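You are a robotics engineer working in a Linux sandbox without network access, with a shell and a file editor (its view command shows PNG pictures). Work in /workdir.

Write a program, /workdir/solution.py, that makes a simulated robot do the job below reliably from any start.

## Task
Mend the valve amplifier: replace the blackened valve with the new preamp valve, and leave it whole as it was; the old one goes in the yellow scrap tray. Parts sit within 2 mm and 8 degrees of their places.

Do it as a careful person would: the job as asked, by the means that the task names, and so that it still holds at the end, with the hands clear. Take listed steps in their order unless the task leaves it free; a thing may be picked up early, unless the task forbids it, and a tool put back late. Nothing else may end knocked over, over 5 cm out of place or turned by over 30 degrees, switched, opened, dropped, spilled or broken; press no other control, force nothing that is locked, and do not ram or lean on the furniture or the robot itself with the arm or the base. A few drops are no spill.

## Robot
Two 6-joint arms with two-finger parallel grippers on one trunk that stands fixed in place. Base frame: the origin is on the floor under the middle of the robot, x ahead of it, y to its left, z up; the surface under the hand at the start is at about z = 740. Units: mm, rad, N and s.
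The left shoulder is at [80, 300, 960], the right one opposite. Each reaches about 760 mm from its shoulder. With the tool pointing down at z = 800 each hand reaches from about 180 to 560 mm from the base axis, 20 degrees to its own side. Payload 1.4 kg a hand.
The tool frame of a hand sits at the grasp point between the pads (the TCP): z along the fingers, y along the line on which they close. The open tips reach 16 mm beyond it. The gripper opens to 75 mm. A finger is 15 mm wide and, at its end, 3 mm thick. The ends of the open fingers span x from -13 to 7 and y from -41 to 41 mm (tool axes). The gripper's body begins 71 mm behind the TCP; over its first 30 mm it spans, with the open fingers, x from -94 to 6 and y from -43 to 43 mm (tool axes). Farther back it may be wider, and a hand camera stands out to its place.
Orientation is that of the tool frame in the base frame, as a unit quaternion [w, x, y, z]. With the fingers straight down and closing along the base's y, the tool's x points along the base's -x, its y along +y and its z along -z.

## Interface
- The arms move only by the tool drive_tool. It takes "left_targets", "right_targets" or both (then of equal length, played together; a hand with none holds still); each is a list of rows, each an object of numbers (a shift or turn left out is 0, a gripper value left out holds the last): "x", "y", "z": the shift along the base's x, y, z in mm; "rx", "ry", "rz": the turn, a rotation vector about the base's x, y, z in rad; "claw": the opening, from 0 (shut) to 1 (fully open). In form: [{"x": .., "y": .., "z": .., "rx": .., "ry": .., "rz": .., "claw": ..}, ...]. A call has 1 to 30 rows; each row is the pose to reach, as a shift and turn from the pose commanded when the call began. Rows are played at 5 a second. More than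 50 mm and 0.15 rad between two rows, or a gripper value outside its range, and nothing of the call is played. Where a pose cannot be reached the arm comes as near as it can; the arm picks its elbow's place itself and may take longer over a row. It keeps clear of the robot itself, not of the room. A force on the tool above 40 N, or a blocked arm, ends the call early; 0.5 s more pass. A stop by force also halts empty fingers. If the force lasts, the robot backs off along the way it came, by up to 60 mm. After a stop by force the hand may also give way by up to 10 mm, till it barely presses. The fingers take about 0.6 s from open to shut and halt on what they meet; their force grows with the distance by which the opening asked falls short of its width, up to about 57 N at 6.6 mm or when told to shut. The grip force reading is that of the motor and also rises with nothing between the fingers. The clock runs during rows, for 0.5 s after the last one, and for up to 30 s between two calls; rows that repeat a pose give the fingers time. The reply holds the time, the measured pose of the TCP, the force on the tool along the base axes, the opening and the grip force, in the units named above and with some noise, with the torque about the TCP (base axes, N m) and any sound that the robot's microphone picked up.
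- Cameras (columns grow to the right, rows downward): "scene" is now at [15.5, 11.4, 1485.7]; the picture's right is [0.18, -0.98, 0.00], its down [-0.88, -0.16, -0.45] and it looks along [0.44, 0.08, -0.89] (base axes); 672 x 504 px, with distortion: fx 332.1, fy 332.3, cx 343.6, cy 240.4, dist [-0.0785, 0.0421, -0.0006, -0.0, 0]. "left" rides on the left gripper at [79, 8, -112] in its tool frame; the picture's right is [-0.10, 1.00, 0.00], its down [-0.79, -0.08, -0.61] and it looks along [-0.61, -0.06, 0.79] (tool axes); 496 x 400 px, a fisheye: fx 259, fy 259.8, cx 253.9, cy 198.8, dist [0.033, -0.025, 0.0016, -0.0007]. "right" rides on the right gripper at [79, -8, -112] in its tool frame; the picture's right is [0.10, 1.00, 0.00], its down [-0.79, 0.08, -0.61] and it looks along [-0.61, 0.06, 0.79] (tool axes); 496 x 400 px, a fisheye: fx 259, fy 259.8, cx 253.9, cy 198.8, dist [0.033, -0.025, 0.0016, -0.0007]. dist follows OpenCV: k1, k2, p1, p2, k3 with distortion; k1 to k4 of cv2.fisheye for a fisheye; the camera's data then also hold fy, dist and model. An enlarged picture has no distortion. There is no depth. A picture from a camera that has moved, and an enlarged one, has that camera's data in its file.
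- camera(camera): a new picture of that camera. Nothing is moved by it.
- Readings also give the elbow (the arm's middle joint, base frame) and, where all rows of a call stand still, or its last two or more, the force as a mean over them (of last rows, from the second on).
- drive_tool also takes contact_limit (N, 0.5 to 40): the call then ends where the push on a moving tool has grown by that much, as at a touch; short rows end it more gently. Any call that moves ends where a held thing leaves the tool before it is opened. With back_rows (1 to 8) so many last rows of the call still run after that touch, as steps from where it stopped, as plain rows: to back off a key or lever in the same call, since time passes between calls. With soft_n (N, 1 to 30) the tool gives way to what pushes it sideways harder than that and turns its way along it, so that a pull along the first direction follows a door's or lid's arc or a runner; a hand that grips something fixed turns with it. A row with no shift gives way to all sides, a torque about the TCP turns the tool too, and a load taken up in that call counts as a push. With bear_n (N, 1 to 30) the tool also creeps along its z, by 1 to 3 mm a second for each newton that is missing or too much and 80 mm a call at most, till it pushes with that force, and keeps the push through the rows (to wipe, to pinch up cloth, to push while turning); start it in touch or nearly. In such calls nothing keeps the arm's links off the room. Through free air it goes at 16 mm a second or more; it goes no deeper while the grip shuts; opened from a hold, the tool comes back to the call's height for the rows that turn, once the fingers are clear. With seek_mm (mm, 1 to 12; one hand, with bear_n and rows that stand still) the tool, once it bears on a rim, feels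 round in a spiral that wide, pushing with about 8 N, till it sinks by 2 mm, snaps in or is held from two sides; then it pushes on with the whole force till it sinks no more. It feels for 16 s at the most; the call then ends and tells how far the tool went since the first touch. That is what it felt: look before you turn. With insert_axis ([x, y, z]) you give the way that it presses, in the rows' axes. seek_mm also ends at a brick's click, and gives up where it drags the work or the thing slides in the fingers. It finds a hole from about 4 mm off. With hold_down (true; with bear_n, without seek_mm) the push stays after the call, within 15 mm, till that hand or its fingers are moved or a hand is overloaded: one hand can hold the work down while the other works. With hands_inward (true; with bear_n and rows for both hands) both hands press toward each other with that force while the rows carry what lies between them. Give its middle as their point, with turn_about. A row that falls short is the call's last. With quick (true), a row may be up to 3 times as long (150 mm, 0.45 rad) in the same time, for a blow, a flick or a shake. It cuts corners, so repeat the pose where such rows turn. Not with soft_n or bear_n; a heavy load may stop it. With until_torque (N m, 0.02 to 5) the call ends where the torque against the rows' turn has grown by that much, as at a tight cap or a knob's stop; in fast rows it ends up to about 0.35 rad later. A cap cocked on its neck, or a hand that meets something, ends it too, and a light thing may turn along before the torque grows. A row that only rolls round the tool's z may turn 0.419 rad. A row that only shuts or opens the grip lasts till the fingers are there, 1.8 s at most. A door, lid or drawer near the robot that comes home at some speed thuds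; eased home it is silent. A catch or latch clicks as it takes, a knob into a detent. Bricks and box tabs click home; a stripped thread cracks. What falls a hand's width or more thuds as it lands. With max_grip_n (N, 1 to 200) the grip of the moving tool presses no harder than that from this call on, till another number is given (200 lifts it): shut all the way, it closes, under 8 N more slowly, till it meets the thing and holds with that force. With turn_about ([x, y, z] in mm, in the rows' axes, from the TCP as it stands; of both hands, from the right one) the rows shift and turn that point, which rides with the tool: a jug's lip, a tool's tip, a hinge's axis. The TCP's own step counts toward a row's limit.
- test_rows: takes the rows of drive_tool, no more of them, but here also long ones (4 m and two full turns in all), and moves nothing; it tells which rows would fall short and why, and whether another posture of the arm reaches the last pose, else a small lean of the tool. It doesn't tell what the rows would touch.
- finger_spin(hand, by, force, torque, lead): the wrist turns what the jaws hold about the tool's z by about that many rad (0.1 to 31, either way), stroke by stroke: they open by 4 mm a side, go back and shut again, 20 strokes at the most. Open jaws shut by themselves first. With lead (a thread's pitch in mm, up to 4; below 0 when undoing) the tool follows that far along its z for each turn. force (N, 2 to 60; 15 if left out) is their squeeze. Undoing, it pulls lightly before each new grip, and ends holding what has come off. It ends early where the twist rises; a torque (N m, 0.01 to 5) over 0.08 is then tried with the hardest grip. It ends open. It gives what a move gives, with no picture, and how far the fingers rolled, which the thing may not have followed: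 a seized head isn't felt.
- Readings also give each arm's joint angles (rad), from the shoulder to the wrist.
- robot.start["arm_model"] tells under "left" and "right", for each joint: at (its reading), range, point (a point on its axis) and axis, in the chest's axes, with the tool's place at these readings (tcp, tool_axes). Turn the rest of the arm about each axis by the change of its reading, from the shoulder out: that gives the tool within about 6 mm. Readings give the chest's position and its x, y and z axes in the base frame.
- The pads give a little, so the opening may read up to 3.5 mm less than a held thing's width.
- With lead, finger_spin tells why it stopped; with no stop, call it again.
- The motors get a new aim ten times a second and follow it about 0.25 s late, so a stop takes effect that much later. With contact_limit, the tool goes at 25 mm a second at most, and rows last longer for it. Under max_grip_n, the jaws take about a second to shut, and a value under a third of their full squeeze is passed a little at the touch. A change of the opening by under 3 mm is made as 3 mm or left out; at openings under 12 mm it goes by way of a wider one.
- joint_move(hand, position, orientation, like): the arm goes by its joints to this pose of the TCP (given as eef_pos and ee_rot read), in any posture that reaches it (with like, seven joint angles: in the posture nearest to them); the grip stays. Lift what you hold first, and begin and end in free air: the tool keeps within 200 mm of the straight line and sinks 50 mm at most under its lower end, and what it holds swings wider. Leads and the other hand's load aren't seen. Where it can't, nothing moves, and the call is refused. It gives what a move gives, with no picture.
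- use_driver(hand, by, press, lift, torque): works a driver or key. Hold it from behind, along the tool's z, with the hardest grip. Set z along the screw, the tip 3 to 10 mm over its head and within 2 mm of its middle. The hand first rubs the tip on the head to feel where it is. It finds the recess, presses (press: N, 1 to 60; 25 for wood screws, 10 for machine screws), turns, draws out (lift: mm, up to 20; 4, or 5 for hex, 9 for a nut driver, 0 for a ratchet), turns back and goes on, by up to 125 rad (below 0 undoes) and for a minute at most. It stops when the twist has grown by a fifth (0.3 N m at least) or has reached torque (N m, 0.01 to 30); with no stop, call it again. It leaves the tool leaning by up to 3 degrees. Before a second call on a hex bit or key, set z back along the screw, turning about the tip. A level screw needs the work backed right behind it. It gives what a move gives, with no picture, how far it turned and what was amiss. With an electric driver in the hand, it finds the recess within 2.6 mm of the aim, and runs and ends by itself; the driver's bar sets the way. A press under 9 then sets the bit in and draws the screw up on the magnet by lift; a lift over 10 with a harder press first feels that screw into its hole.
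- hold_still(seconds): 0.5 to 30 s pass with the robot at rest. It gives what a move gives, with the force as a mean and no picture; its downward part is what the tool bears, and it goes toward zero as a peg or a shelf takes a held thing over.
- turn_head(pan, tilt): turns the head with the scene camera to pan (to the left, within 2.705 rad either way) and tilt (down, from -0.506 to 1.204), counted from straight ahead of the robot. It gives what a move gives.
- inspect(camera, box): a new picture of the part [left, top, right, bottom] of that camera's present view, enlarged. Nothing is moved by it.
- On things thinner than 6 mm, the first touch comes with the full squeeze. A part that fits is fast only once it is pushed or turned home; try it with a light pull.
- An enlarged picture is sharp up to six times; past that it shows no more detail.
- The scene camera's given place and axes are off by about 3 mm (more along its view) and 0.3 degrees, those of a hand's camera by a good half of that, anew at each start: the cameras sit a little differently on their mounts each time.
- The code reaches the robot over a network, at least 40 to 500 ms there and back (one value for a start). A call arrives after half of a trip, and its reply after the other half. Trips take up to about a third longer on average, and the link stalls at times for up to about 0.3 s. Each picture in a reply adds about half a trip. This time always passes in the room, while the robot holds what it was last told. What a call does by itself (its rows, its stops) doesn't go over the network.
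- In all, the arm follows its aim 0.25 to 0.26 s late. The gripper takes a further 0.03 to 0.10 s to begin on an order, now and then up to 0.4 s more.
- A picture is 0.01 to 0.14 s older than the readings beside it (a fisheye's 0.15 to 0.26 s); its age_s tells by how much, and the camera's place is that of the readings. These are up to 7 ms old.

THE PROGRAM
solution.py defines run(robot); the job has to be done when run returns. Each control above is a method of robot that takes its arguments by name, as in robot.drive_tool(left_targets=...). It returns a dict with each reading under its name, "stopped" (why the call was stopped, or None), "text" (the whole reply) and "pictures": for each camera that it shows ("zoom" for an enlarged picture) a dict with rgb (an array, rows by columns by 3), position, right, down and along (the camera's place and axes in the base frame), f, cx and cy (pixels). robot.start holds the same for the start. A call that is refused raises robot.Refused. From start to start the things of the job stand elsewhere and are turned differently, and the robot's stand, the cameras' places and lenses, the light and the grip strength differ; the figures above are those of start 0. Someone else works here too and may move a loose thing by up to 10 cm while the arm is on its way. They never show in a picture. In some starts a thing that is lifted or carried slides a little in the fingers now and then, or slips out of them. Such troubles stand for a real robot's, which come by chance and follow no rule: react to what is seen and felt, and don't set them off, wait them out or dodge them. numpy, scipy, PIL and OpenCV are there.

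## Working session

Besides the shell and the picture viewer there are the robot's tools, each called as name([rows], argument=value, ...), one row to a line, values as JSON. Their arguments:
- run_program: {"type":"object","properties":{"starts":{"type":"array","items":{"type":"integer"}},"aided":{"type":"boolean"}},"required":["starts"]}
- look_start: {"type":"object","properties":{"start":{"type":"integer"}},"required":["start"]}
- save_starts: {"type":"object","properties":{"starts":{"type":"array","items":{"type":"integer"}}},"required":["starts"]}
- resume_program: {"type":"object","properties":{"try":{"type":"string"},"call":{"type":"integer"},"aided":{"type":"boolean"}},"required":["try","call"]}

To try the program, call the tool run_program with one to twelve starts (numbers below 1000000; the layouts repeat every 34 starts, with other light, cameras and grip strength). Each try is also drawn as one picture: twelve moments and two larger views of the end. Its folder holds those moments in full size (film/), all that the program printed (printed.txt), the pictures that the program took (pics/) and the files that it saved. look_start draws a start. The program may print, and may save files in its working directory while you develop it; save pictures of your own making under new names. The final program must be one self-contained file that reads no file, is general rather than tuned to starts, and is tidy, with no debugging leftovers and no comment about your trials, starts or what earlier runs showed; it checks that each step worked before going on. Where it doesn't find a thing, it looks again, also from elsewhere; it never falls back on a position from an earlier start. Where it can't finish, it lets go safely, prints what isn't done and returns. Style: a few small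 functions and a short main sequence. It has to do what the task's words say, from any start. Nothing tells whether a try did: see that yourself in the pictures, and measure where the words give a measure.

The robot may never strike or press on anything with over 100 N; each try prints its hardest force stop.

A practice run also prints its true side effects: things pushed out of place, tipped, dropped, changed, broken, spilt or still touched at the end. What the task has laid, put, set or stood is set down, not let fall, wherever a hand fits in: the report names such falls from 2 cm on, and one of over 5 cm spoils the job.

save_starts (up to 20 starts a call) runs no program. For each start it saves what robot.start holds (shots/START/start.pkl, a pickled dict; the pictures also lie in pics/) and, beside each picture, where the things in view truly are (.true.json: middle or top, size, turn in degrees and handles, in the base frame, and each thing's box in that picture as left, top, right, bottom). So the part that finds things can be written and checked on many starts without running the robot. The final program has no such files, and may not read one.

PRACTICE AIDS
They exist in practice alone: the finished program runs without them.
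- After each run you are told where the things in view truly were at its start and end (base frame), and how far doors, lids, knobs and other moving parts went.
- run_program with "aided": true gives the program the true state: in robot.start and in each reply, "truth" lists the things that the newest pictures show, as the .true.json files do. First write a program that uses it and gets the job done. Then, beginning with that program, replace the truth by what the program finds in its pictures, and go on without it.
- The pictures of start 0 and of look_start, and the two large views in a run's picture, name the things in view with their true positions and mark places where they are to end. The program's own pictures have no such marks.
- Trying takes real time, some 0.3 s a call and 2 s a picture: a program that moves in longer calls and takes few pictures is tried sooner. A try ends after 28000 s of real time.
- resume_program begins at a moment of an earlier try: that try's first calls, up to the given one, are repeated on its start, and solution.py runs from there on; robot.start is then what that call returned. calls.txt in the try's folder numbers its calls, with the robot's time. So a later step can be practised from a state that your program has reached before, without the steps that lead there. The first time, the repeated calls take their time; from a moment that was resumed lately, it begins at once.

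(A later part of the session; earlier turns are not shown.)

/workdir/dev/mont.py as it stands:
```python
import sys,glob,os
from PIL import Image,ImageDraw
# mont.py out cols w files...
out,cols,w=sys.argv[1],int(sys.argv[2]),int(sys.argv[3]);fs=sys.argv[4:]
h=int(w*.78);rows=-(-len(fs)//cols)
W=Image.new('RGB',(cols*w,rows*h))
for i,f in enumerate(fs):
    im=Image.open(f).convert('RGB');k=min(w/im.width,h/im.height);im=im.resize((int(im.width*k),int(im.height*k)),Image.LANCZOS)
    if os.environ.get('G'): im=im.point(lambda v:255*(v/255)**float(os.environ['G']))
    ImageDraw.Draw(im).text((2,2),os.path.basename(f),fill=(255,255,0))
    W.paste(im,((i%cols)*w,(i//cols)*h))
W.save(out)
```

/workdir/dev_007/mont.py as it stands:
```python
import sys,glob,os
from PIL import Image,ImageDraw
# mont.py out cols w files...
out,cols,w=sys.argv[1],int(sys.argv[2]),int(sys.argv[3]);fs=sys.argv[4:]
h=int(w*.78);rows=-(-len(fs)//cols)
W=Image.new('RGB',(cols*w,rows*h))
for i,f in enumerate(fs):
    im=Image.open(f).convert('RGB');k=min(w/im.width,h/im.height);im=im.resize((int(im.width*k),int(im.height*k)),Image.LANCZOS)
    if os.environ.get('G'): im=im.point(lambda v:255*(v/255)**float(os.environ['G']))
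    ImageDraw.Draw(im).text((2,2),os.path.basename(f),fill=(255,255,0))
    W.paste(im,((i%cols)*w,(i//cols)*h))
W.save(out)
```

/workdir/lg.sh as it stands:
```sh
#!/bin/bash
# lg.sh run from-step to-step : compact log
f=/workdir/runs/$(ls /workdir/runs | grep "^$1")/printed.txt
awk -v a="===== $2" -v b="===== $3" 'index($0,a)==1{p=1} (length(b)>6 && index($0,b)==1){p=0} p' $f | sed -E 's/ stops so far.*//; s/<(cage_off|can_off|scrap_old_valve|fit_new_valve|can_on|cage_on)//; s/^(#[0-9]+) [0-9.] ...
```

run_program(starts=[2,6,12,14,15,16,17,18,19,34,35,36], aided=true)

```text
start 2: the program ran to its end; ended at 98 s after 58 calls; force stops 0; side effects: none; picture: runs/015_start2/film.png
truly, at the start (base frame, mm): valve cage middle [477.0, 30.0, 861.0], turned -90.0 degrees; preamp valve middle [528.0, 276.0, 784.0], turned -94.0 degrees; power valve middle [477.0, 30.0, 833.0], turned -90.0 degrees; rectifier valve middle [477.0, -40.0, 829.0], turned -90.0 degrees; shield can middle [477.0, 100.0, 835.0], turned -90.0 degrees; yellow scrap tray top [561.0, -259.0, 744.0], turned -61.0 degrees; valve stand middle [528.0, 276.0, 752.0], turned -94.0 degrees; yellow scrap tray middle [561.0, -259.0, 755.0], turned -61.0 degrees; valve amplifier middle [500.0, 30.0, 800.0], turned -90.0 degrees
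truly, at the end (base frame, mm): valve cage middle [345.0, -140.0, 799.0], turned -90.0 degrees; preamp valve middle [528.0, 276.0, 784.0], turned -94.0 degrees; power valve middle [477.0, 30.0, 833.0], turned -90.0 degrees; rectifier valve middle [477.0, -40.0, 829.0], turned -90.0 degrees; shield can middle [387.0, 95.0, 760.0], turned -176.0 degrees; blackened valve middle [477.0, 100.0, 824.0], turned -90.0 degrees; yellow scrap tray top [561.0, -259.0, 744.0], turned -61.0 degrees; valve stand middle [528.0, 276.0, 752.0], turned -94.0 degrees; yellow scrap tray middle [561.0, -259.0, 755.0], turned -61.0 degrees

start 6: the program ran to its end; ended at 316 s after 225 calls; force stops 0; side effects: none; picture: runs/015_start6/film.png
truly, at the start (base frame, mm): valve cage middle [377.0, -20.0, 861.0], turned -90.0 degrees; preamp valve middle [423.0, 214.0, 784.0], turned -85.0 degrees; power valve middle [377.0, -20.0, 833.0], turned -90.0 degrees; rectifier valve middle [377.0, -90.0, 829.0], turned -90.0 degrees; shield can middle [377.0, 50.0, 835.0], turned -90.0 degrees; yellow scrap tray top [440.0, -287.0, 744.0], turned -97.0 degrees; yellow scrap tray middle [440.0, -287.0, 755.0], turned -97.0 degrees; valve stand middle [423.0, 214.0, 752.0], turned -85.0 degrees; valve amplifier middle [400.0, -20.0, 800.0], turned -90.0 degrees; leaflet middle [648.0, -113.0, 873.0], turned -98.0 degrees
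truly, at the end (base frame, mm): valve cage middle [377.0, -21.0, 861.0], turned -90.0 degrees; power valve middle [377.0, -20.0, 833.0], turned -90.0 degrees; rectifier valve middle [377.0, -90.0, 829.0], turned -90.0 degrees; shield can middle [377.0, 50.0, 835.0], turned -93.0 degrees; blackened valve middle [444.0, -287.0, 760.0], turned -80.0 degrees; yellow scrap tray top [440.0, -287.0, 744.0], turned -97.0 degrees; yellow scrap tray middle [440.0, -287.0, 755.0], turned -97.0 degrees; valve stand middle [424.0, 213.0, 752.0], turned -85.0 degrees

start 12: the program ran to its end; ended at 51 s after 33 calls; force stops 0; side effects: none; picture: runs/015_start12/film.png
truly, at the start (base frame, mm): valve cage middle [377.0, 30.0, 861.0], turned -90.0 degrees; preamp valve middle [423.0, 269.0, 784.0], turned -87.0 degrees; power valve middle [377.0, 30.0, 833.0], turned -90.0 degrees; rectifier valve middle [377.0, -40.0, 829.0], turned -90.0 degrees; shield can middle [377.0, 100.0, 835.0], turned -90.0 degrees; yellow scrap tray top [444.0, -244.0, 744.0], turned -80.0 degrees; valve stand middle [423.0, 269.0, 752.0], turned -87.0 degrees; yellow scrap tray middle [444.0, -244.0, 755.0], turned -80.0 degrees; valve amplifier middle [400.0, 30.0, 800.0], turned -90.0 degrees; leaflet middle [642.0, 49.0, 873.0], turned -86.0 degrees
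truly, at the end (base frame, mm): valve cage middle [247.0, -96.0, 799.0], turned -91.0 degrees; preamp valve middle [423.0, 269.0, 784.0], turned -87.0 degrees; power valve middle [377.0, 30.0, 833.0], turned -90.0 degrees; rectifier valve middle [377.0, -40.0, 829.0], turned -90.0 degrees; shield can middle [377.0, 100.0, 835.0], turned -90.0 degrees; blackened valve middle [377.0, 100.0, 824.0], turned -90.0 degrees; yellow scrap tray top [444.0, -244.0, 744.0], turned -80.0 degrees; valve stand middle [423.0, 269.0, 752.0], turned -87.0 degrees; yellow scrap tray middle [444.0, -244.0, 755.0], turned -80.0 degrees; valve amplifier middle [400.0, 30.0, 800.0], turned -90.0 degrees

start 14: the program ran to its end; ended at 370 s after 222 calls; force stops 0; side effects: none; picture: runs/015_start14/film.png
truly, at the start (base frame, mm): valve cage middle [427.0, 30.0, 861.0], turned -90.0 degrees; preamp valve middle [477.0, 279.0, 784.0], turned -87.0 degrees; power valve middle [427.0, 30.0, 833.0], turned -90.0 degrees; rectifier valve middle [427.0, -40.0, 829.0], turned -90.0 degrees; shield can middle [427.0, 100.0, 835.0], turned -90.0 degrees; yellow scrap tray top [488.0, -266.0, 744.0], turned -91.0 degrees; valve stand middle [477.0, 279.0, 752.0], turned -87.0 degrees; yellow scrap tray middle [488.0, -266.0, 755.0], turned -91.0 degrees; valve amplifier middle [450.0, 30.0, 800.0], turned -90.0 degrees; leaflet middle [740.0, 5.0, 873.0], turned -74.0 degrees
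truly, at the end (base frame, mm): valve cage middle [427.0, 30.0, 861.0], turned -90.0 degrees; power valve middle [427.0, 30.0, 833.0], turned -90.0 degrees; rectifier valve middle [427.0, -40.0, 829.0], turned -90.0 degrees; shield can middle [427.0, 100.0, 835.0], turned -96.0 degrees; blackened valve middle [496.0, -267.0, 760.0], turned -80.0 degrees; yellow scrap tray top [488.0, -266.0, 744.0], turned -91.0 degrees; valve stand middle [477.0, 280.0, 752.0], turned -87.0 degrees; yellow scrap tray middle [488.0, -266.0, 755.0], turned -91.0 degrees

start 15: the program ran to its end; ended at 335 s after 203 calls; force stops 0; side effects: va cage is still touched; picture: runs/015_start15/film.png
truly, at the start (base frame, mm): valve cage middle [377.0, 130.0, 861.0], turned -90.0 degrees; preamp valve middle [423.0, 379.0, 784.0], turned -102.0 degrees; power valve middle [377.0, 130.0, 833.0], turned -90.0 degrees; rectifier valve middle [377.0, 60.0, 829.0], turned -90.0 degrees; shield can middle [377.0, 200.0, 835.0], turned -90.0 degrees; yellow scrap tray top [467.0, -150.0, 744.0], turned -115.0 degrees; valve stand middle [423.0, 379.0, 752.0], turned -102.0 degrees; valve amplifier middle [400.0, 130.0, 800.0], turned -90.0 degrees; yellow scrap tray middle [467.0, -150.0, 755.0], turned -115.0 degrees; leaflet middle [674.0, 203.0, 873.0], turned -84.0 degrees
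truly, at the end (base frame, mm): valve cage middle [373.0, 113.0, 965.0], turned -91.0 degrees; preamp valve middle [377.0, 200.0, 824.0], turned -90.0 degrees; power valve middle [377.0, 130.0, 833.0], turned -90.0 degrees; rectifier valve middle [377.0, 60.0, 829.0], turned -90.0 degrees; shield can middle [377.0, 200.0, 835.0], turned -94.0 degrees; blackened valve middle [472.0, -147.0, 760.0], turned -79.0 degrees; yellow scrap tray top [467.0, -150.0, 744.0], turned -115.0 degrees; valve amplifier middle [400.0, 130.0, 800.0], turned -90.0 degrees; leaflet middle [674.0, 203.0, 873.0], turned -84.0 degrees; valve stand middle [423.0, 379.0, 752.0], turned -102.0 degrees; yellow scrap tray middle [467.0, -150.0, 755.0], turned -115.0 degrees

start 16: the program ran to its end; ended at 335 s after 225 calls; force stops 0; side effects: none; picture: runs/015_start16/film.png
truly, at the start (base frame, mm): valve cage middle [377.0, 80.0, 861.0], turned -90.0 degrees; preamp valve middle [425.0, 318.0, 784.0], turned -88.0 degrees; power valve middle [377.0, 80.0, 833.0], turned -90.0 degrees; rectifier valve middle [377.0, 10.0, 829.0], turned -90.0 degrees; shield can middle [377.0, 150.0, 835.0], turned -90.0 degrees; yellow scrap tray top [436.0, -211.0, 744.0], turned -87.0 degrees; valve stand middle [425.0, 318.0, 752.0], turned -88.0 degrees; yellow scrap tray middle [436.0, -211.0, 755.0], turned -87.0 degrees; valve amplifier middle [400.0, 80.0, 800.0], turned -90.0 degrees; leaflet middle [648.0, 39.0, 873.0], turned -80.0 degrees
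truly, at the end (base frame, mm): valve cage middle [377.0, 80.0, 861.0], turned -90.0 degrees; power valve middle [377.0, 80.0, 833.0], turned -90.0 degrees; rectifier valve middle [377.0, 10.0, 829.0], turned -90.0 degrees; shield can middle [377.0, 150.0, 835.0], turned -94.0 degrees; blackened valve middle [442.0, -206.0, 760.0], turned -79.0 degrees; yellow scrap tray top [436.0, -211.0, 744.0], turned -87.0 degrees; valve stand middle [425.0, 318.0, 752.0], turned -88.0 degrees; yellow scrap tray middle [436.0, -211.0, 755.0], turned -87.0 degrees; valve amplifier middle [400.0, 80.0, 800.0], turned -90.0 degrees

start 17: the program ran to its end; ended at 366 s after 225 calls; force stops 0; side effects: none; picture: runs/015_start17/film.png
truly, at the start (base frame, mm): valve cage middle [427.0, 30.0, 861.0], turned -90.0 degrees; preamp valve middle [478.0, 303.0, 784.0], turned -91.0 degrees; power valve middle [427.0, 30.0, 833.0], turned -90.0 degrees; rectifier valve middle [427.0, -40.0, 829.0], turned -90.0 degrees; shield can middle [427.0, 100.0, 835.0], turned -90.0 degrees; yellow scrap tray top [513.0, -267.0, 744.0], turned -90.0 degrees; valve stand middle [478.0, 303.0, 752.0], turned -91.0 degrees; yellow scrap tray middle [513.0, -267.0, 755.0], turned -90.0 degrees; valve amplifier middle [450.0, 30.0, 800.0], turned -90.0 degrees; leaflet middle [724.0, -51.0, 873.0], turned -103.0 degrees
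truly, at the end (base frame, mm): valve cage middle [427.0, 30.0, 861.0], turned -90.0 degrees; power valve middle [427.0, 30.0, 833.0], turned -90.0 degrees; rectifier valve middle [427.0, -40.0, 829.0], turned -90.0 degrees; shield can middle [427.0, 100.0, 835.0], turned -96.0 degrees; blackened valve middle [521.0, -267.0, 760.0], turned -78.0 degrees; yellow scrap tray top [513.0, -267.0, 744.0], turned -90.0 degrees; valve stand middle [478.0, 303.0, 752.0], turned -91.0 degrees; yellow scrap tray middle [513.0, -267.0, 755.0], turned -90.0 degrees; valve amplifier middle [450.0, 30.0, 800.0], turned -90.0 degrees

start 18: the program ran to its end; ended at 339 s after 241 calls; force stops 0; side effects: none; picture: runs/015_start18/film.png
truly, at the start (base frame, mm): valve cage middle [377.0, 30.0, 861.0], turned -90.0 degrees; preamp valve middle [432.0, 297.0, 784.0], turned -97.0 degrees; power valve middle [377.0, 30.0, 833.0], turned -90.0 degrees; rectifier valve middle [377.0, -40.0, 829.0], turned -90.0 degrees; shield can middle [377.0, 100.0, 835.0], turned -90.0 degrees; yellow scrap tray top [440.0, -240.0, 744.0], turned -90.0 degrees; valve stand middle [432.0, 297.0, 752.0], turned -97.0 degrees; yellow scrap tray middle [440.0, -240.0, 755.0], turned -90.0 degrees; valve amplifier middle [400.0, 30.0, 800.0], turned -90.0 degrees; leaflet middle [674.0, 50.0, 873.0], turned -109.0 degrees
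truly, at the end (base frame, mm): valve cage middle [377.0, 30.0, 861.0], turned -90.0 degrees; power valve middle [377.0, 30.0, 833.0], turned -90.0 degrees; rectifier valve middle [377.0, -40.0, 829.0], turned -90.0 degrees; shield can middle [377.0, 100.0, 835.0], turned -94.0 degrees; blackened valve middle [446.0, -233.0, 760.0], turned -79.0 degrees; yellow scrap tray top [440.0, -240.0, 744.0], turned -90.0 degrees; valve stand middle [433.0, 297.0, 752.0], turned -97.0 degrees; yellow scrap tray middle [440.0, -240.0, 755.0], turned -90.0 degrees

start 19: the program ran to its end; ended at 81 s after 54 calls; force stops 0; side effects: none; picture: runs/015_start19/film.png
truly, at the start (base frame, mm): valve cage middle [427.0, 80.0, 861.0], turned -90.0 degrees; preamp valve middle [474.0, 316.0, 784.0], turned -82.0 degrees; power valve middle [427.0, 80.0, 833.0], turned -90.0 degrees; rectifier valve middle [427.0, 10.0, 829.0], turned -90.0 degrees; shield can middle [427.0, 150.0, 835.0], turned -90.0 degrees; yellow scrap tray top [536.0, -218.0, 744.0], turned -60.0 degrees; valve stand middle [474.0, 316.0, 752.0], turned -82.0 degrees; yellow scrap tray middle [536.0, -218.0, 755.0], turned -60.0 degrees; valve amplifier middle [450.0, 80.0, 800.0], turned -90.0 degrees; leaflet middle [694.0, 181.0, 873.0], turned -95.0 degrees
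truly, at the end (base frame, mm): valve cage middle [291.0, -10.0, 799.0], turned -84.0 degrees; preamp valve middle [474.0, 316.0, 784.0], turned -82.0 degrees; power valve middle [427.0, 80.0, 833.0], turned -90.0 degrees; rectifier valve middle [427.0, 10.0, 829.0], turned -90.0 degrees; shield can middle [427.0, 150.0, 835.0], turned -90.0 degrees; blackened valve middle [427.0, 150.0, 824.0], turned -90.0 degrees; yellow scrap tray top [536.0, -218.0, 744.0], turned -60.0 degrees; valve stand middle [474.0, 316.0, 752.0], turned -82.0 degrees; yellow scrap tray middle [536.0, -218.0, 755.0], turned -60.0 degrees; valve amplifier middle [450.0, 80.0, 800.0], turned -90.0 degrees

start 34: the program ran to its end; ended at 341 s after 230 calls; force stops 0; side effects: none; picture: runs/015_start34/film.png
truly, at the start (base frame, mm): valve cage middle [427.0, 30.0, 861.0], turned -90.0 degrees; preamp valve middle [483.0, 269.0, 784.0], turned -90.0 degrees; power valve middle [427.0, 30.0, 833.0], turned -90.0 degrees; rectifier valve middle [427.0, -40.0, 829.0], turned -90.0 degrees; shield can middle [427.0, 100.0, 835.0], turned -90.0 degrees; yellow scrap tray top [492.0, -245.0, 744.0], turned -86.0 degrees; valve stand middle [483.0, 269.0, 752.0], turned -90.0 degrees; yellow scrap tray middle [492.0, -245.0, 755.0], turned -86.0 degrees; valve amplifier middle [450.0, 30.0, 800.0], turned -90.0 degrees; leaflet middle [729.0, 22.0, 873.0], turned -74.0 degrees
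truly, at the end (base frame, mm): valve cage middle [427.0, 30.0, 861.0], turned -90.0 degrees; power valve middle [427.0, 30.0, 833.0], turned -90.0 degrees; rectifier valve middle [427.0, -40.0, 829.0], turned -90.0 degrees; shield can middle [427.0, 100.0, 835.0], turned -94.0 degrees; blackened valve middle [500.0, -242.0, 760.0], turned -81.0 degrees; yellow scrap tray top [492.0, -245.0, 744.0], turned -86.0 degrees; valve stand middle [483.0, 270.0, 752.0], turned -90.0 degrees; yellow scrap tray middle [492.0, -245.0, 755.0], turned -86.0 degrees; valve amplifier middle [450.0, 30.0, 800.0], turned -90.0 degrees

start 35: the program ran to its end; ended at 392 s after 214 calls; force stops 0; side effects: none; picture: runs/015_start35/film.png
truly, at the start (base frame, mm): valve cage middle [377.0, 80.0, 861.0], turned -90.0 degrees; preamp valve middle [430.0, 327.0, 784.0], turned -87.0 degrees; power valve middle [377.0, 80.0, 833.0], turned -90.0 degrees; rectifier valve middle [377.0, 10.0, 829.0], turned -90.0 degrees; shield can middle [377.0, 150.0, 835.0], turned -90.0 degrees; yellow scrap tray top [440.0, -190.0, 744.0], turned -90.0 degrees; valve stand middle [430.0, 327.0, 752.0], turned -87.0 degrees; yellow scrap tray middle [440.0, -190.0, 755.0], turned -90.0 degrees; valve amplifier middle [400.0, 80.0, 800.0], turned -90.0 degrees; leaflet middle [679.0, -17.0, 873.0], turned -109.0 degrees
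truly, at the end (base frame, mm): valve cage middle [377.0, 81.0, 861.0], turned -90.0 degrees; power valve middle [377.0, 80.0, 833.0], turned -90.0 degrees; rectifier valve middle [377.0, 10.0, 829.0], turned -90.0 degrees; shield can middle [377.0, 150.0, 835.0], turned -95.0 degrees; blackened valve middle [443.0, -185.0, 760.0], turned -79.0 degrees; yellow scrap tray top [440.0, -190.0, 744.0], turned -90.0 degrees; valve stand middle [431.0, 327.0, 752.0], turned -87.0 degrees; yellow scrap tray middle [440.0, -190.0, 755.0], turned -90.0 degrees; valve amplifier middle [400.0, 80.0, 800.0], turned -90.0 degrees

start 36: the program ran to its end; ended at 195 s after 124 calls; force stops 0; side effects: none; picture: runs/015_start36/film.png
truly, at the start (base frame, mm): valve cage middle [477.0, 30.0, 861.0], turned -90.0 degrees; preamp valve middle [528.0, 276.0, 784.0], turned -94.0 degrees; power valve middle [477.0, 30.0, 833.0], turned -90.0 degrees; rectifier valve middle [477.0, -40.0, 829.0], turned -90.0 degrees; shield can middle [477.0, 100.0, 835.0], turned -90.0 degrees; yellow scrap tray top [561.0, -259.0, 744.0], turned -61.0 degrees; valve stand middle [528.0, 276.0, 752.0], turned -94.0 degrees; yellow scrap tray middle [561.0, -259.0, 755.0], turned -61.0 degrees; valve amplifier middle [500.0, 30.0, 800.0], turned -90.0 degrees
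truly, at the end (base frame, mm): valve cage middle [343.0, -140.0, 799.0], turned -90.0 degrees; preamp valve middle [528.0, 276.0, 784.0], turned -94.0 degrees; power valve middle [477.0, 30.0, 833.0], turned -90.0 degrees; rectifier valve middle [477.0, -40.0, 829.0], turned -90.0 degrees; shield can middle [363.0, 141.0, 773.0], turned -161.0 degrees; blackened valve middle [555.0, -260.0, 760.0], turned -85.0 degrees; valve amplifier middle [500.0, 30.0, 800.0], turned -90.0 degrees; valve stand middle [528.0, 276.0, 752.0], turned -94.0 degrees; leaflet middle [782.0, 59.0, 873.0], turned -86.0 degrees; yellow scrap tray middle [561.0, -259.0, 755.0], turned -61.0 degrees
```

```bash
cd /workdir; for s in 2 6 12 14 15 16 17 18 19 34 35 36; do echo "--- $s"; grep -B1 -E "TROUBLE|SLID|reach|limit|thud" runs/015_start$s/printed.txt | grep -v '^--' | sed -E 's/ short \[[^]]*\]//; s/ +/ /g' | cut -c1-210; done
```

```text
--- 2
#26 43.0 l move<cage_off tool [ 335.6 -27.6 1008. ] cmd [-136.2 -60.6 -4.7 -0.4 0.7 0.1] F [ 5.9 -3.5 -0.9] w 13.9 53.1
 inhand cage [44.4 -1.6 45.6 2. ] SLID
#27 46.1 l move<set_down<cage_off tool [ 337.8 -135.2 896.7] cmd [ 4.2 -110.8 -113. -0.1 -1.4 0.6] F [-3.6 5.6 -4.4] w 13.9 52.8
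 inhand cage [48.7 0.6 44.9 0. ] SLID
#49 84.5 l move<travel<can_off tool [364.1 137.6 919.3] cmd [-114.7 35.6 0.7 -1.4 0.8 -69.9] F [ 3.9 -2.4 -0.4] w 40.1 30.1
 inhand shield [ 1.6 -2.6 -2. 0. ] SLID
#52 89.5 l move<set_down<can_off tool [362. 138.2 814.1] cmd [ 2.1 -2.5 -58.1 -0.2 -0.6 0.5] F [0.7 0. 0.4] w 0.0 40.5 stopped in row 5 (left hand): the held thing left the tool; the commanded pose is now the m
TROUBLE the shield can slipped out of the left hand
--- 6
#82 122.8 r move<scrap_old_valve tool [ 444.6 -289.8 948.2] cmd [ 68.5 -339.3 -6. -8.1 28.5 -9.7] F [-3.9 -0.8 -1.8] w 27.7 26.9
 inhand blackened [19.9 0.7 9.6 29. ] SLID
#83 124.3 r move<scrap_old_valve tool [ 441. -287.8 865.3] cmd [ -1. 1.5 -84.1 -1.5 10.2 0.8] F [-2.8 0.3 -0.1] w 27.7 26.1
 inhand blackened [18.3 0.9 10. 40. ] SLID
#88 130.8 r move<scrap_old_valve tool [ 450.3 -289.2 791.8] cmd [ 8.4 1.3 -8.9 0.2 0.2 0. ] F [-4.4 0.5 1.7] w 28.3 8.7
 inhand blackened [19.8 1.8 6.7 49. ] SLID
#89 132.1 r move<scrap_old_valve tool [ 458.1 -287.1 782.7] cmd [ 6.3 2.2 -9.1 0.1 0.1 0.1] F [-4. 0.2 2.5] w 28.3 7.3
 inhand blackened [20.6 1.2 2.1 63. ] SLID
#90 133.5 r move<scrap_old_valve tool [ 460. -286.3 774.3] cmd [ 2.4 0.8 -8. -0. 0.3 -0.2] F [-3. -0.3 2.2] w 28.0 6.0
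 inhand blackened [21.4 0.7 -2.4 76. ] SLID
--- 12
#27 43.3 l move<set_down<cage_off tool [ 250.2 -139.1 917.1] cmd [ 3.9 -112.4 -116.2 -1.2 -0.5 0.7] F [0. 0.6 0.4] w 0.0 45.0 stopped in row 11 (left hand): the held thing left the tool; the commanded pose is n
TROUBLE the cage slipped out of the left hand
--- 14
#81 143.6 r move<scrap_old_valve tool [ 491.7 -264.5 944.1] cmd [ 62.4 -366.2 -3.7 -6.8 28.8 -7.8] F [-4.6 -1.2 -1.8] w 28.1 28.2
 inhand blackened [20.1 -1.2 15. 28. ] SLID
#82 145.4 r move<scrap_old_valve tool [ 488.2 -264. 859.7] cmd [ 0. -0.3 -84.9 -2. 10.5 1. ] F [-4.9 0. -0.5] w 28.1 28.4
 inhand blackened [18.8 -0.9 13.4 40. ] SLID
#87 153.1 r move<scrap_old_valve tool [ 499.8 -266.7 788.5] cmd [ 7.2 1.9 -9.4 0.1 -0.3 -0.1] F [-3.4 -1. 2.5] w 28.4 8.7
 inhand blackened [19.5 -1. 12.6 45. ] SLID
#88 154.6 r move<scrap_old_valve tool [ 508.6 -265.4 780.1] cmd [ 6.6 1.7 -9.2 0.3 -0. -0.2] F [-2.3 0.2 2. ] w 28.4 8.3
 inhand blackened [21.4 -2. 8.2 59. ] SLID
#89 156.2 r move<scrap_old_valve tool [ 511.6 -263.8 771. ] cmd [ 1.7 1.1 -8.8 0.1 0.8 -0.2] F [-3.6 -0.5 2.2] w 28.1 5.8
 inhand blackened [21.7 -2.5 2.8 73. ] SLID
#197 331.6 l move<cage_on tool [ 292. -31.5 1020.7] cmd [-10.8 117.3 106.7 1.7 1.6 -1.2] F [ 0. -1.2 -6.3] w 13.7 57.9
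 inhand cage [38.9 -8.8 40.8 3. ] SLID
--- 15
#25 43.1 l move<cage_off tool [ 239.7 67.6 1016.7] cmd [-136.3 -61.6 1.8 -0.4 0.1 -0.4] F [ 3. -0.4 -2. ] w 13.9 58.2
 inhand cage [52.9 -4.3 35.5 1. ] SLID
#26 46.4 l move<set_down<cage_off tool [243. -39.1 895.4] cmd [ 5. -110.7 -119.3 0.1 -0.8 1. ] F [-1. 2.3 -2.9] w 13.9 58.2
 inhand cage [57.3 -0.7 34.1 3. ] SLID
#50 87.8 l move<travel<can_off tool [269.6 234.2 922.4] cmd [-114.7 38.4 8.9 3.6 0. -69.8] F [ 2.5 -1. 0.8] w 40.3 28.7
 inhand shield [ 9.3 -2.4 3.3 1. ] SLID
#83 146.3 r move<scrap_old_valve tool [ 475.9 -157.9 942.6] cmd [ 90.3 -352.1 -8.4 -8.8 29.6 -6.3] F [-4.5 -1.6 -1.1] w 27.5 28.5
 inhand blackened [20.4 -4.5 10.6 30. ] SLID
#84 148.1 r move<scrap_old_valve tool [ 474. -154.6 857.9] cmd [ -1.5 3.1 -84.1 -1.6 11. 1.5] F [-4.3 -1.9 -1.2] w 27.5 28.5
 inhand blackened [19.7 -3.8 9.1 42. ] SLID
#89 155.7 r move<scrap_old_valve tool [ 480.4 -154.1 784.4] cmd [ 7.3 1.1 -9. -0.4 0.3 -0.1] F [-5.5 -1.6 2.4] w 28.1 8.1
 inhand blackened [19.9 -4.7 7.8 45. ] SLID
#90 157.3 r move<scrap_old_valve tool [ 485.9 -153.1 775.8] cmd [ 6.1 0.6 -8.4 -0.1 0.2 0. ] F [-4.6 -1.1 2.3] w 27.9 8.4
 inhand blackened [21.2 -4.2 3.7 59. ] SLID
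#91 158.9 r move<scrap_old_valve tool [ 490.7 -153. 768.7] cmd [ 4.5 0.3 -7.8 0.1 0.2 0. ] F [-4.7 -1.3 2.7] w 27.7 6.5
 inhand blackened [21.7 -4. -0.7 70. ] SLID
#111 194.3 l move<travel<fit_new_valve tool [379.5 195.9 902.8] cmd [ -45. -183.6 0.3 0.4 -0.2 12.4] F [-2.9 2.2 -0.6] w 27.7 32.3
 inhand preamp [10.9 4.5 23.1 3. ] SLID
#149 253.7 l move<travel<can_on tool [379.3 193.9 927.8] cmd [111.5 -41.8 1.1 -4.3 0.6 69.8] F [-2.9 2. -1.8] w 40.3 26.6
 inhand shield [6.2 4.7 5.3 1. ] SLID
#197 327.8 l move<cage_on tool [ 246.4 58.2 1027.2] cmd [ -6.8 97. 103.3 2.7 -0.8 0.4] F [ 0.4 -0.9 -7.2] w 13.9 58.2
 inhand cage [49.9 -4.4 47.3 3. ] SLID
#198 330.8 l move<cage_on tool [ 379.5 119.4 1027.8] cmd [133.5 60.8 -2. 0.1 -0.4 -0.8] F [-3.1 0.6 -6.2] w 13.9 58.1
 inhand cage [42.3 -6.4 48.5 2. ] SLID
 fit55 see_load<cage_on pose [376.5 131.7 907.8 1.7 1.3 -0.8] d [-5.7 4.4 -0.8 1.1 1.9 -0.3] share 0.40 n 68
TROUBLE the cage is not to be seen where it was looked for
 fit56 see_load<cage_on pose [373. 130.6 906.5 1. 1.9 -0.8] d [-5.9 4.4 0.8 1.1 1.7 -0.4] share 0.43 n 73
TROUBLE the cage is not to be seen where it was looked for
 fit57 see_load<cage_on pose [375. 130.1 906. 1.1 1.7 -0.7] d [-6.3 5.1 0.6 1.2 1.6 -0.3] share 0.42 n 73
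TROUBLE the cage is not to be seen where it was looked for
--- 16
#22 37.2 l move<cage_off tool [ 239.6 16.5 1019. ] cmd [-136.8 -61.8 -2. -0.3 0.4 -0.4] F [ 3.3 -1.2 -2.4] w 13.7 59.6
 inhand cage [25.2 -7.1 41.6 2. ] SLID
#52 84.7 l move<travel<can_off tool [264.3 183.8 928.5] cmd [-116.4 40.1 -0.4 -3.6 3.8 -69.7] F [ 2.3 -1.9 0.7] w 40.3 28.1
 inhand shield [-4.3 -4.9 0.9 1. ] SLID
#85 136.2 r move<scrap_old_valve tool [ 442.3 -217.9 951.9] cmd [ 61.2 -360.5 -4. -6.5 29.3 -7.6] F [-4.9 0. -1.1] w 27.7 29.6
 inhand blackened [16.2 -0.5 9.6 29. ] SLID
#86 137.9 r move<scrap_old_valve tool [ 438.2 -217.4 865.5] cmd [ -0.6 1. -85.5 -1.5 10.5 0.9] F [-2.2 1.3 0.8] w 27.7 29.3
 inhand blackened [16.1 0.6 9.6 40. ] SLID
#91 144.7 r move<scrap_old_valve tool [ 446.4 -217.9 792.5] cmd [ 7.8 1.6 -9.4 -0.1 0. -0.5] F [-2.9 -0.9 3.5] w 28.4 8.8
 inhand blackened [16.7 -1.6 8.3 45. ] SLID
#92 146.1 r move<scrap_old_valve tool [ 455.1 -216.1 784.3] cmd [ 7.9 1.8 -8.5 0.4 -0.2 -0.1] F [-4.1 -1.3 2.7] w 28.4 9.2
 inhand blackened [17.5 -1.2 4.6 60. ] SLID
#93 147.6 r move<scrap_old_valve tool [ 461.1 -215.3 776.8] cmd [ 3.1 0.7 -8.3 0.4 0.3 0.1] F [-3.5 -0.7 2. ] w 28.1 7.6
 inhand blackened [18.2 -1. -0.3 71. ] SLID
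#113 178.9 l move<travel<fit_new_valve tool [377.6 144. 908.4] cmd [ -48.5 -170.1 0.4 0.1 -0.4 -2.2] F [-2.6 2.1 -0.2] w 27.7 33.3
 inhand preamp [ 5.1 -5.9 15.7 2. ] SLID
#150 230.9 l move<travel<can_on tool [376.6 145.1 933.3] cmd [111.5 -40.8 0.1 3.3 -2.3 70.4] F [-3.4 2.2 -1.8] w 40.3 25.9
 inhand shield [-2. -4.5 -0.2 1. ] SLID
#202 305.0 l move<cage_on tool [ 378.7 81.2 1029.9] cmd [133.6 62. -3.8 0.1 -0.2 -0.8] F [-3. 1.2 -5.4] w 13.7 58.9
 inhand cage [25.8 -2.7 47.8 1. ] SLID
--- 17
#23 40.8 l move<cage_off tool [ 284.9 -25.7 1018.6] cmd [-135.8 -60.7 -1.3 0. 0.4 -0.2] F [ 0.4 1. -5.3] w 13.8 49.8
 inhand cage [63.6 3.8 36.6 2. ] SLID
#24 43.9 l move<set_down<cage_off tool [ 289.3 -135.4 904.1] cmd [ 4.5 -112.5 -114.5 -0.7 -1. 0.6] F [-1.7 3.3 -4.1] w 13.8 49.7
 inhand cage [69.2 9. 34.8 3. ] SLID
#49 85.5 l move<travel<can_off tool [312.8 137.4 930. ] cmd [-118.1 37. 8.8 4.1 -4. -69.7] F [ 3.4 -1.9 -0.1] w 40.1 27.5
 inhand shield [18.6 5.8 5.6 0. ] SLID
#81 140.7 r move<scrap_old_valve tool [ 513.2 -268.9 948.8] cmd [ 88.8 -368.9 -4.8 -8.3 29.1 -6.4] F [-4.5 0.8 -1.2] w 27.9 27.8
 inhand blackened [19.5 -1.9 14.7 31. ] SLID
#82 142.4 r move<scrap_old_valve tool [ 512. -265.5 866.2] cmd [ -0.6 1.9 -83.1 -1.1 10.3 1.6] F [-4.8 0.5 -0.1] w 27.9 27.7
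 inhand blackened [18. -2.7 12.6 41. ] SLID
#88 152.8 r move<scrap_old_valve tool [ 526.8 -266.7 784.8] cmd [ 7.9 2.2 -8.8 0.1 -0.2 -0.2] F [-4.5 -0.4 3.5] w 27.5 10.1
 inhand blackened [20.5 -1.8 5.8 55. ] SLID
#89 154.8 r move<scrap_old_valve tool [ 532.9 -265.5 776.7] cmd [ 3.2 1. -8.4 0.1 0.3 -0.1] F [-3.5 0.1 3.2] w 27.7 9.3
 inhand blackened [20.3 -1.8 1.5 67. ] SLID
#109 189.3 l move<travel<fit_new_valve tool [425.1 98.2 911.1] cmd [ -47. -207.7 -0.2 0.4 0.6 1. ] F [-4.4 2.2 -1.9] w 27.9 30.1
 inhand preamp [10.4 12.4 25. 3. ] SLID
#149 250.7 l move<travel<can_on tool [423.5 99.4 934.5] cmd [113.7 -38.2 -0.1 -3.7 5.4 69.9] F [-3.7 3.2 -1.4] w 40.1 29.6
 inhand shield [ 5.3 12.7 9.1 2. ] SLID
#202 331.5 l move<cage_on tool [ 289.9 -31.2 1029. ] cmd [ -3.7 114. 97.5 2. -2. 0.4] F [-0.1 -0.3 -6.8] w 13.8 49.9
 inhand cage [65. 3.9 35.3 2. ] SLID
#203 334.7 l move<cage_on tool [ 424.9 30.5 1030.2] cmd [134.5 61.5 -2.9 -0. -0.6 -1.1] F [-5.5 1.2 -7.1] w 13.8 50.2
 inhand cage [56.3 -1.5 36.1 1. ] SLID
--- 18
#91 135.3 r move<scrap_old_valve tool [ 440.3 -245.2 945.3] cmd [ 67.1 -340.4 -4.3 -7.8 29.4 -6.8] F [-4.5 0.1 -1.9] w 27.6 27.8
 inhand blackened [21.6 -2.8 11.6 30. ] SLID
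#92 137.0 r move<scrap_old_valve tool [ 436.1 -236. 862.3] cmd [ -0. 6.6 -82.6 -0.9 10.5 1.2] F [-3.9 -1. -0.7] w 27.6 28.3
 inhand blackened [20.6 -4.3 9.9 41. ] SLID
#99 146.2 r move<scrap_old_valve tool [ 453.1 -239.3 782.8] cmd [ 4.5 1.1 -9.6 0.1 0.3 -0.1] F [-3. 0.2 3.4] w 28.0 7.6
 inhand blackened [22.2 -2.6 3.6 60. ] SLID
#100 147.5 r move<scrap_old_valve tool [ 459.1 -237.7 774.4] cmd [ 4.9 1.3 -7.7 0.1 0.1 -0.1] F [-3.4 0. 2.2] w 27.6 7.0
 inhand blackened [22.8 -3. -1.1 73. ] SLID
#121 179.2 l move<travel<fit_new_valve tool [376.6 99.6 904.2] cmd [ -51.4 -201.2 -2.4 0.5 0.2 6.4] F [-4.1 2. -1.4] w 27.6 33.0
 inhand preamp [ 6.7 -7.3 15.6 1. ] SLID
#158 230.9 l move<travel<can_on tool [373.3 100.1 931.8] cmd [108.6 -41.5 -0.9 2.2 -0.9 70. ] F [-3. 1. -1.6] w 40.2 26.7
 inhand shield [ 0.9 -7.5 -1.1 2. ] SLID
#211 303.0 l move<cage_on tool [ 373. 23.1 1028.6] cmd [132.7 63.8 -1.2 -0. -0.5 -1.3] F [-0.3 -0.5 -3.2] w 13.6 59.6
 inhand cage [38.6 -5.8 37.3 2. ] SLID
--- 19
#21 31.9 l move<lift<take_off<cage_off tool [424.3 88.4 950.6] cmd [ 0.7 -2.5 17.3 -1.1 -0.4 -0.5] F [-0.4 -0.8 -6.8] w 13.5 53.1
 inhand cage [56.9 1.4 52.9 1. ] SLID
#33 50.3 l lower<set_down<cage_off tool [290.7 -86.8 878.2] cmd [-0.6 1.4 -3. 0.4 0.3 0.1] F [-3.2 5.6 18. ] w 13.5 53.1
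TROUBLE something is under the cage
#34 52.4 l move<rise tool [276.6 -59. 917.1] cmd [ 0. 0. 71.8 0. 0. -0. ] F [ 0.2 0.2 -6.6] w 13.5 52.9
 inhand cage [56.5 8. 55.7 3. ] SLID
#35 55.2 l move<cage_off tool [ 289.9 26.9 1021.7] cmd [ 11.8 85.6 103.8 -7.3 -3.1 -0.1] F [ 0.3 -1.6 -4.8] w 13.5 52.8
 inhand cage [55.3 3.5 56.1 4. ] SLID
#36 58.2 l move<set_down<cage_off tool [283.5 -78. 902.7] cmd [ -1.2 -110.3 -117.8 -1. -0.1 -1.5] F [-2.5 4. -3.1] w 13.5 52.5
 inhand cage [57.2 7.6 55.5 5. ] SLID
#37 59.6 l move<settle<set_down<cage_off tool [290. -86.6 882.2] cmd [ 5.2 -5.4 -25.8 -0.5 -0.5 1.2] F [-1.3 1.3 3.1] w 13.5 53.4
 inhand cage [60.2 6.3 50.1 0. ] SLID
#46 69.3 l lower<set_down<cage_off tool [290.2 -87.2 878.2] cmd [-0.6 1.6 -3. 0.5 0.2 0.1] F [-1.1 6.1 20.4] w 13.5 52.9
TROUBLE something is under the cage
#47 71.4 l move<rise tool [279.5 -60.9 916.9] cmd [ 0. 0. 71.8 0. -0. 0. ] F [ 0.3 -0.2 -7. ] w 13.5 53.3
 inhand cage [57. 6.3 55.1 3. ] SLID
#48 74.2 l move<cage_off tool [ 289.8 28.1 1020.6] cmd [ 8.9 87.5 104. -6.7 -2.4 -0.5] F [-0.3 -1.7 -6.5] w 13.5 53.3
#49 76.0 l move<set_down<cage_off tool [288.6 -28.8 975.9] cmd [ -1.1 -111.5 -116.7 -0.9 0.2 -1.1] F [0.2 1.4 1.7] w 0.0 40.3 heard: thud stopped in row 6 (left hand): the held thing left the tool; the commande
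TROUBLE the cage slipped out of the left hand
--- 34
#23 37.4 l move<cage_off tool [ 288.8 -22.1 1013. ] cmd [-136.3 -59.3 -0.6 -0.1 0.6 0.1] F [ 3.5 -2.3 -2.2] w 13.9 57.3
 inhand cage [57.2 1.1 36.3 2. ] SLID
#24 40.4 l move<set_down<cage_off tool [ 291.5 -132.3 897.9] cmd [ 2.5 -113.5 -115.1 -0.7 -0.8 0.7] F [-2.5 4.1 -4.2] w 13.9 57.1
 inhand cage [63.7 5.7 33.8 3. ] SLID
#51 81.1 l move<travel<can_off tool [317.2 139.4 924. ] cmd [-117.1 37.9 8.6 4.3 -2.9 -69.7] F [ 4.6 -1.3 0.2] w 40.3 27.9
 inhand shield [16.1 3.4 2.1 1. ] SLID
#83 131.9 r move<scrap_old_valve tool [ 496.3 -241.9 944.1] cmd [ 65.4 -344.5 -5.3 -7.3 29.8 -6.4] F [-4.9 -0.4 -2.4] w 27.7 27.2
 inhand blackened [18.3 -2.3 10.6 30. ] SLID
#84 133.5 r move<scrap_old_valve tool [ 493.6 -241.9 860.9] cmd [ -2. 0.8 -83.8 -1. 10.6 1. ] F [-4.7 -0.2 -0.8] w 27.7 27.6
 inhand blackened [18.6 -1.8 11. 41. ] SLID
#90 142.0 r move<scrap_old_valve tool [ 508.3 -242.6 781.2] cmd [ 9.1 1.7 -8.9 0.1 -0.1 0. ] F [-4.4 -0.6 1.6] w 28.4 8.6
 inhand blackened [21. -2.1 4.6 57. ] SLID
#91 143.4 r move<scrap_old_valve tool [ 514. -240.9 773.1] cmd [ 3.1 1.5 -8.1 0.2 0.5 0.1] F [-4.7 -0.8 2.6] w 28.1 7.6
 inhand blackened [21.5 -1.6 0.3 70. ] SLID
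#111 175.4 l move<travel<fit_new_valve tool [427.9 104.9 905.3] cmd [ -57.2 -173.2 0.4 0.9 0.4 0.7] F [-3.9 2.5 -0.9] w 27.7 30.7
 inhand preamp [12.8 9.7 22.6 3. ] SLID
#151 231.9 l move<travel<can_on tool [429.1 101.9 929.4] cmd [114.7 -43.9 -0.4 -3.9 2.9 70.3] F [-4.1 3.4 -1.6] w 40.3 25.4
 inhand shield [ 5. 11. 7. 1.] SLID
#203 305.2 l move<cage_on tool [ 293.3 -26.3 1022.8] cmd [ -4.3 109.5 98.3 1.6 -2.1 0.3] F [ 0.5 -0.6 -6. ] w 13.9 56.7
 inhand cage [60. 0.9 37.2 2. ] SLID
#204 308.0 l move<cage_on tool [ 428.4 34. 1025.9] cmd [133.9 59.8 -1.9 0.2 -0.3 -1.2] F [-5.7 1.6 -7.6] w 13.9 57.2
 inhand cage [52.2 -1.1 36.9 1. ] SLID
--- 35
#22 44.9 l move<cage_off tool [ 238.5 23.8 1022.5] cmd [-137.4 -61.2 0. -0.6 0.5 -0.4] F [ 3.3 -2.4 -1.9] w 13.8 55.4
 inhand cage [50. 2.6 38.7 1. ] SLID
#48 95.0 l move<travel<can_off tool [268.1 191.8 931.6] cmd [-113.7 40.2 -0.2 2.1 -1.6 -69.9] F [ 2.2 -1.1 0.4] w 40.3 25.7
 inhand shield [6.1 1. 4.4 1. ] SLID
#79 155.0 r move<scrap_old_valve tool [ 446. -188.7 953.6] cmd [ 63.2 -340.8 -6.5 -5.6 30. -4.1] F [-4.3 -1.1 -1.2] w 27.7 27.6
 inhand blackened [22.4 -5.1 11.5 31. ] SLID
#80 157.0 r move<scrap_old_valve tool [ 441.1 -188.3 870. ] cmd [ -1.4 0.9 -84.2 -1.4 10.5 2.1] F [-3.8 -0.5 -0.8] w 27.7 27.5
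 inhand blackened [21.7 -4.4 10.6 43. ] SLID
#86 167.2 r move<scrap_old_valve tool [ 458.4 -188.2 787.6] cmd [ 6.9 1.6 -9.2 0.1 0. 0.3] F [-3. -1.2 2. ] w 28.1 7.1
 inhand blackened [23.2 -5.2 4.1 59. ] SLID
#87 169.0 r move<scrap_old_valve tool [ 463.3 -187.9 780.2] cmd [ 4.2 0.3 -7.7 0.1 0.1 0.2] F [-3.6 0.2 1.8] w 27.8 6.3
 inhand blackened [23.7 -4.3 -0.6 71. ] SLID
#107 207.2 l move<travel<fit_new_valve tool [379.4 151.9 913. ] cmd [ -53.8 -181. -0.4 1. -0.1 -2.4] F [-3.2 1.4 -0.5] w 27.7 32.7
 inhand preamp [ 9.6 5.2 22.9 1. ] SLID
#145 273.4 l move<travel<can_on tool [381.8 149.7 937.7] cmd [111.8 -42.2 1.1 -1.9 1.2 70.1] F [-3.3 2. -2.3] w 40.1 26.4
 inhand shield [4.3 5.8 6.7 0. ] SLID
#195 360.1 l move<cage_on tool [ 379.1 80.8 1031.8] cmd [135.2 61.3 -3.6 0.2 -0.4 -0.5] F [-4.7 -0.2 -7.2] w 13.8 54.9
 inhand cage [46.2 -0.7 40.5 0. ] SLID
--- 36
#53 81.4 l move<travel<can_off tool [365.1 140.4 930.8] cmd [-117.1 38.5 -0.2 -1.9 0.5 -70. ] F [ 2.6 -2. -0.2] w 40.3 30.9
 inhand shield [-0.1 -1.9 -1.2 1. ] SLID
#85 130.5 r move<scrap_old_valve tool [ 565.7 -260.4 948.4] cmd [ 86.2 -358. -6.4 -8.5 28.5 -10.2] F [-7.3 -1.4 -1.6] w 27.9 26.0
 inhand blackened [18.8 1.3 7.6 29. ] SLID
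#86 132.1 r move<scrap_old_valve tool [ 567.5 -255.9 864.2] cmd [ 0.4 1.2 -84.3 -2.3 10.4 -0.2] F [-6.3 -1.7 -0.6] w 27.9 26.0
 inhand blackened [21.9 2.2 10.6 39. ] SLID
#93 140.9 r move<scrap_old_valve tool [ 578.8 -258. 786.4] cmd [ 2.2 0.4 -11.9 -0.2 1.1 0. ] F [-8.1 -0.4 2.7] w 28.3 9.4
 inhand blackened [25.1 3. 4.7 58. ] SLID
#94 142.3 r move<scrap_old_valve tool [ 578. -258.6 776.8] cmd [ 0.7 -0.5 -8.6 -0.2 0.7 -0.1] F [-7.8 -0.2 1.1] w 28.0 7.8
 inhand blackened [27.2 3.4 -1. 73. ] SLID
#96 144.3 r set_opening<let_go<scrap_old_valve tool [ 577.1 -259.2 777.2] cmd [0. 0. 0. 0. 0. 0.] F [-8.4 -0.4 0.9] w 44.0 0.0
#97 146.5 r move<let_go<scrap_old_valve tool [ 572. -258.8 844.4] cmd [ 0. 0. 100. 0. -0. 0.] F [ 2.1 -0.1 -0.6] w 44.0 0.1 right hand out of reach, approached as far as the arm can: row 8 (row 8: the arm can't
#98 147.2 r move<rise<travel<park<scrap_old_valve tool [ 576. -258.9 854.4] cmd [ 0. -0. 105.6 0. 0. 0. ] F [ 1. 0. -0.1] w 44.0 0.1 right hand out of reach, approached as far as the arm can: row 1 (row 1: the 
#99 151.5 r move<travel<park<scrap_old_valve tool [ 263. -418.7 943.2] cmd [-306. -161.1 95.6 0.3 -7.5 -10. ] F [-1. 1.1 -1.2] w 44.0 0.1 stopped in row 16 (right hand): the arm was blocked; the commanded pose 
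TROUBLE the right arm was stopped: stopped in row 16 (right hand): the arm was blocked; the commanded pose is now the measured one
#110 167.5 r set_opening<take<take_off<scrap_old_valve tool [479.5 99.7 850.2] cmd [0. 0. 0. 0. 0. 0.] F [0.5 0.2 0.9] w 44.4 0.2
TROUBLE the fingers did not close on the blackened valve
#123 192.0 r set_opening<take<take_off<scrap_old_valve tool [479.8 101.8 850.9] cmd [0. 0. 0. 0. 0. 0.] F [-3.6 -4. 1. ] w 44.2 0.0
TROUBLE the fingers did not close on the blackened valve
```

```bash
cd /workdir && python3 dev/mont.py pics/a.png 2 760 $(ls runs/015_start2/pics/*zoom.png | tail -1) $(ls runs/015_start12/pics/*zoom.png | tail -1) $(ls runs/015_start19/pics/*zoom.png | tail -1) $(ls runs/015_start2/pics/*left.png | tail -1);  ./lg.sh 015_start15 cage_on | grep -v inhand | cut -c1-200 | head -26
```

```text
===== cage_on after call 181
#182 l move<rise<travel<park [383.7 195.6 950.8] cmd [0. 0. 44.4] short [-0.2 0.2 -0.8] F [0.1 -0.4 -1.9] w 60.1 0.0
#183 l move<travel<park [268.2 422.3 950.9] cmd [-113.7 224.4 -0.8] short [1.8 -2.3 -0.9] F [-2. -2. -1.9] w 60.1 0.1
 truth shield [377, 200, 835] -4 0
 fit46 find [255.1 -39.8 739.2 0. 0. 0.1] d [-1. -0.6 0.3 0. 0. 0.1] share 0.70 n 160
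 fit47 find [255.2 -39.8 739.2 0. 0. -0. ] d [-0.9 -0.6 0.3 0. 0. 8. ] share 0.70 n 159
 fit48 find [255.1 -39.9 739.1 0. 0. 0.1] d [-1. -0.7 0.3 0. 0. -7.8] share 0.70 n 160
#185 l move<travel<take [255.3 -38.1 959.2] cmd [-13.1 -462.1 10.] short [-0.2 -1.7 1.7] F [-2.1 2.7 -1.5] w 50.0 0.2
#186 l move<travel<take [255. -40.8 915.5] cmd [-0.2 -1.7 -46.] short [0.1 1. -2.3] F [0. 0.7 1.3] w 50.0 0.0
 fit49 anchor<see<take [380.3 110.7 799.3 -2.6 0.3 -0.6] d [-1. -14.9 -1.6 -2.6 0.3 -0.6] share 1.00 n 36
 fit50 see<take [251.4 -56.7 744.1 -2.8 0.7 -0.5] d [-3.7 -16.9 4.9 -2.8 0.7 -0.5] share 0.86 n 166
#188 l move<settle<take [254.6 -50.4 882.5] cmd [-2.2 -10.2 -32.6] short [-1.8 -0.6 0.4] F [0.4 -0.2 1.4] w 50.0 0.1
 fit51 anchor<see<take [376.7 115.2 803.2 -1.8 -0.1 -0.3] d [-4.5 -10.5 2.3 -1.8 -0.1 -0.2] share 0.97 n 32
 fit52 see<take [245.8 -40.4 749.2 -2.5 2.4 -0.3] d [-5.6 16.3 5.1 0.3 1.8 0.2] share 0.75 n 144
#190 l move<settle<take [250.4 -36. 862.4] cmd [-4. 15. -19.5] short [0.2 0.6 0.6] F [-0.5 0. 1.9] w 50.0 0.0
#191 l set_opening<take [250.6 -37.9 863.3] cmd [0. 0. 0.] short [-0.2 1.9 -0.9] F [1.9 -1.1 3.6] w 13.9 57.8
 truth cage [251, -36, 800] -1 1
 fit53 anchor<see<take [372.2 120.9 804.2 -2.4 -0.7 0.7] d [-9. -4.7 3.3 -2.4 -0.7 0.8] share 0.88 n 49
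 fit54 see<take [250.3 -37.3 743.8 -2.9 0.8 -0.4] d [4.5 3.2 -5.4 -0.4 -1.6 -0.1] share 0.81 n 135
#193 l move<lift [250.1 -34.6 866.4] cmd [0. 0. 8.] short [0.5 -3.3 4.9] F [-0.5 1.5 -4. ] w 13.9 58.5
#194 l move<lift [248.8 -34.9 875.5] cmd [0.5 -3.3 12.9] short [1.8 -3. 3.8] F [0.9 -1.5 -7.1] w 13.9 58.3
#195 l move<lift [250.4 -37.9 893.1] cmd [1.8 -3. 17.8] short [0.2 0. 0.2] F [0.6 -1. -6.4] w 13.9 58.6
#196 l move<lift [251.6 -37.9 921.9] cmd [0.2 0. 30.2] short [-1. 0. 1.4] F [0.1 -0.1 -6.9] w 13.9 57.7
#197 l move [246.4 58.2 1027.2] cmd [-6.8 97. 103.3] short [-1.6 0.9 -2.] F [0.4 -0.9 -7.2] w 13.9 58.2
#198 l move [379.5 119.4 1027.8] cmd [133.5 60.8 -2.] short [0.4 -0.4 -2.6] F [-3.1 0.6 -6.2] w 13.9 58.1
 truth cage [373, 115, 969] -1 2
```

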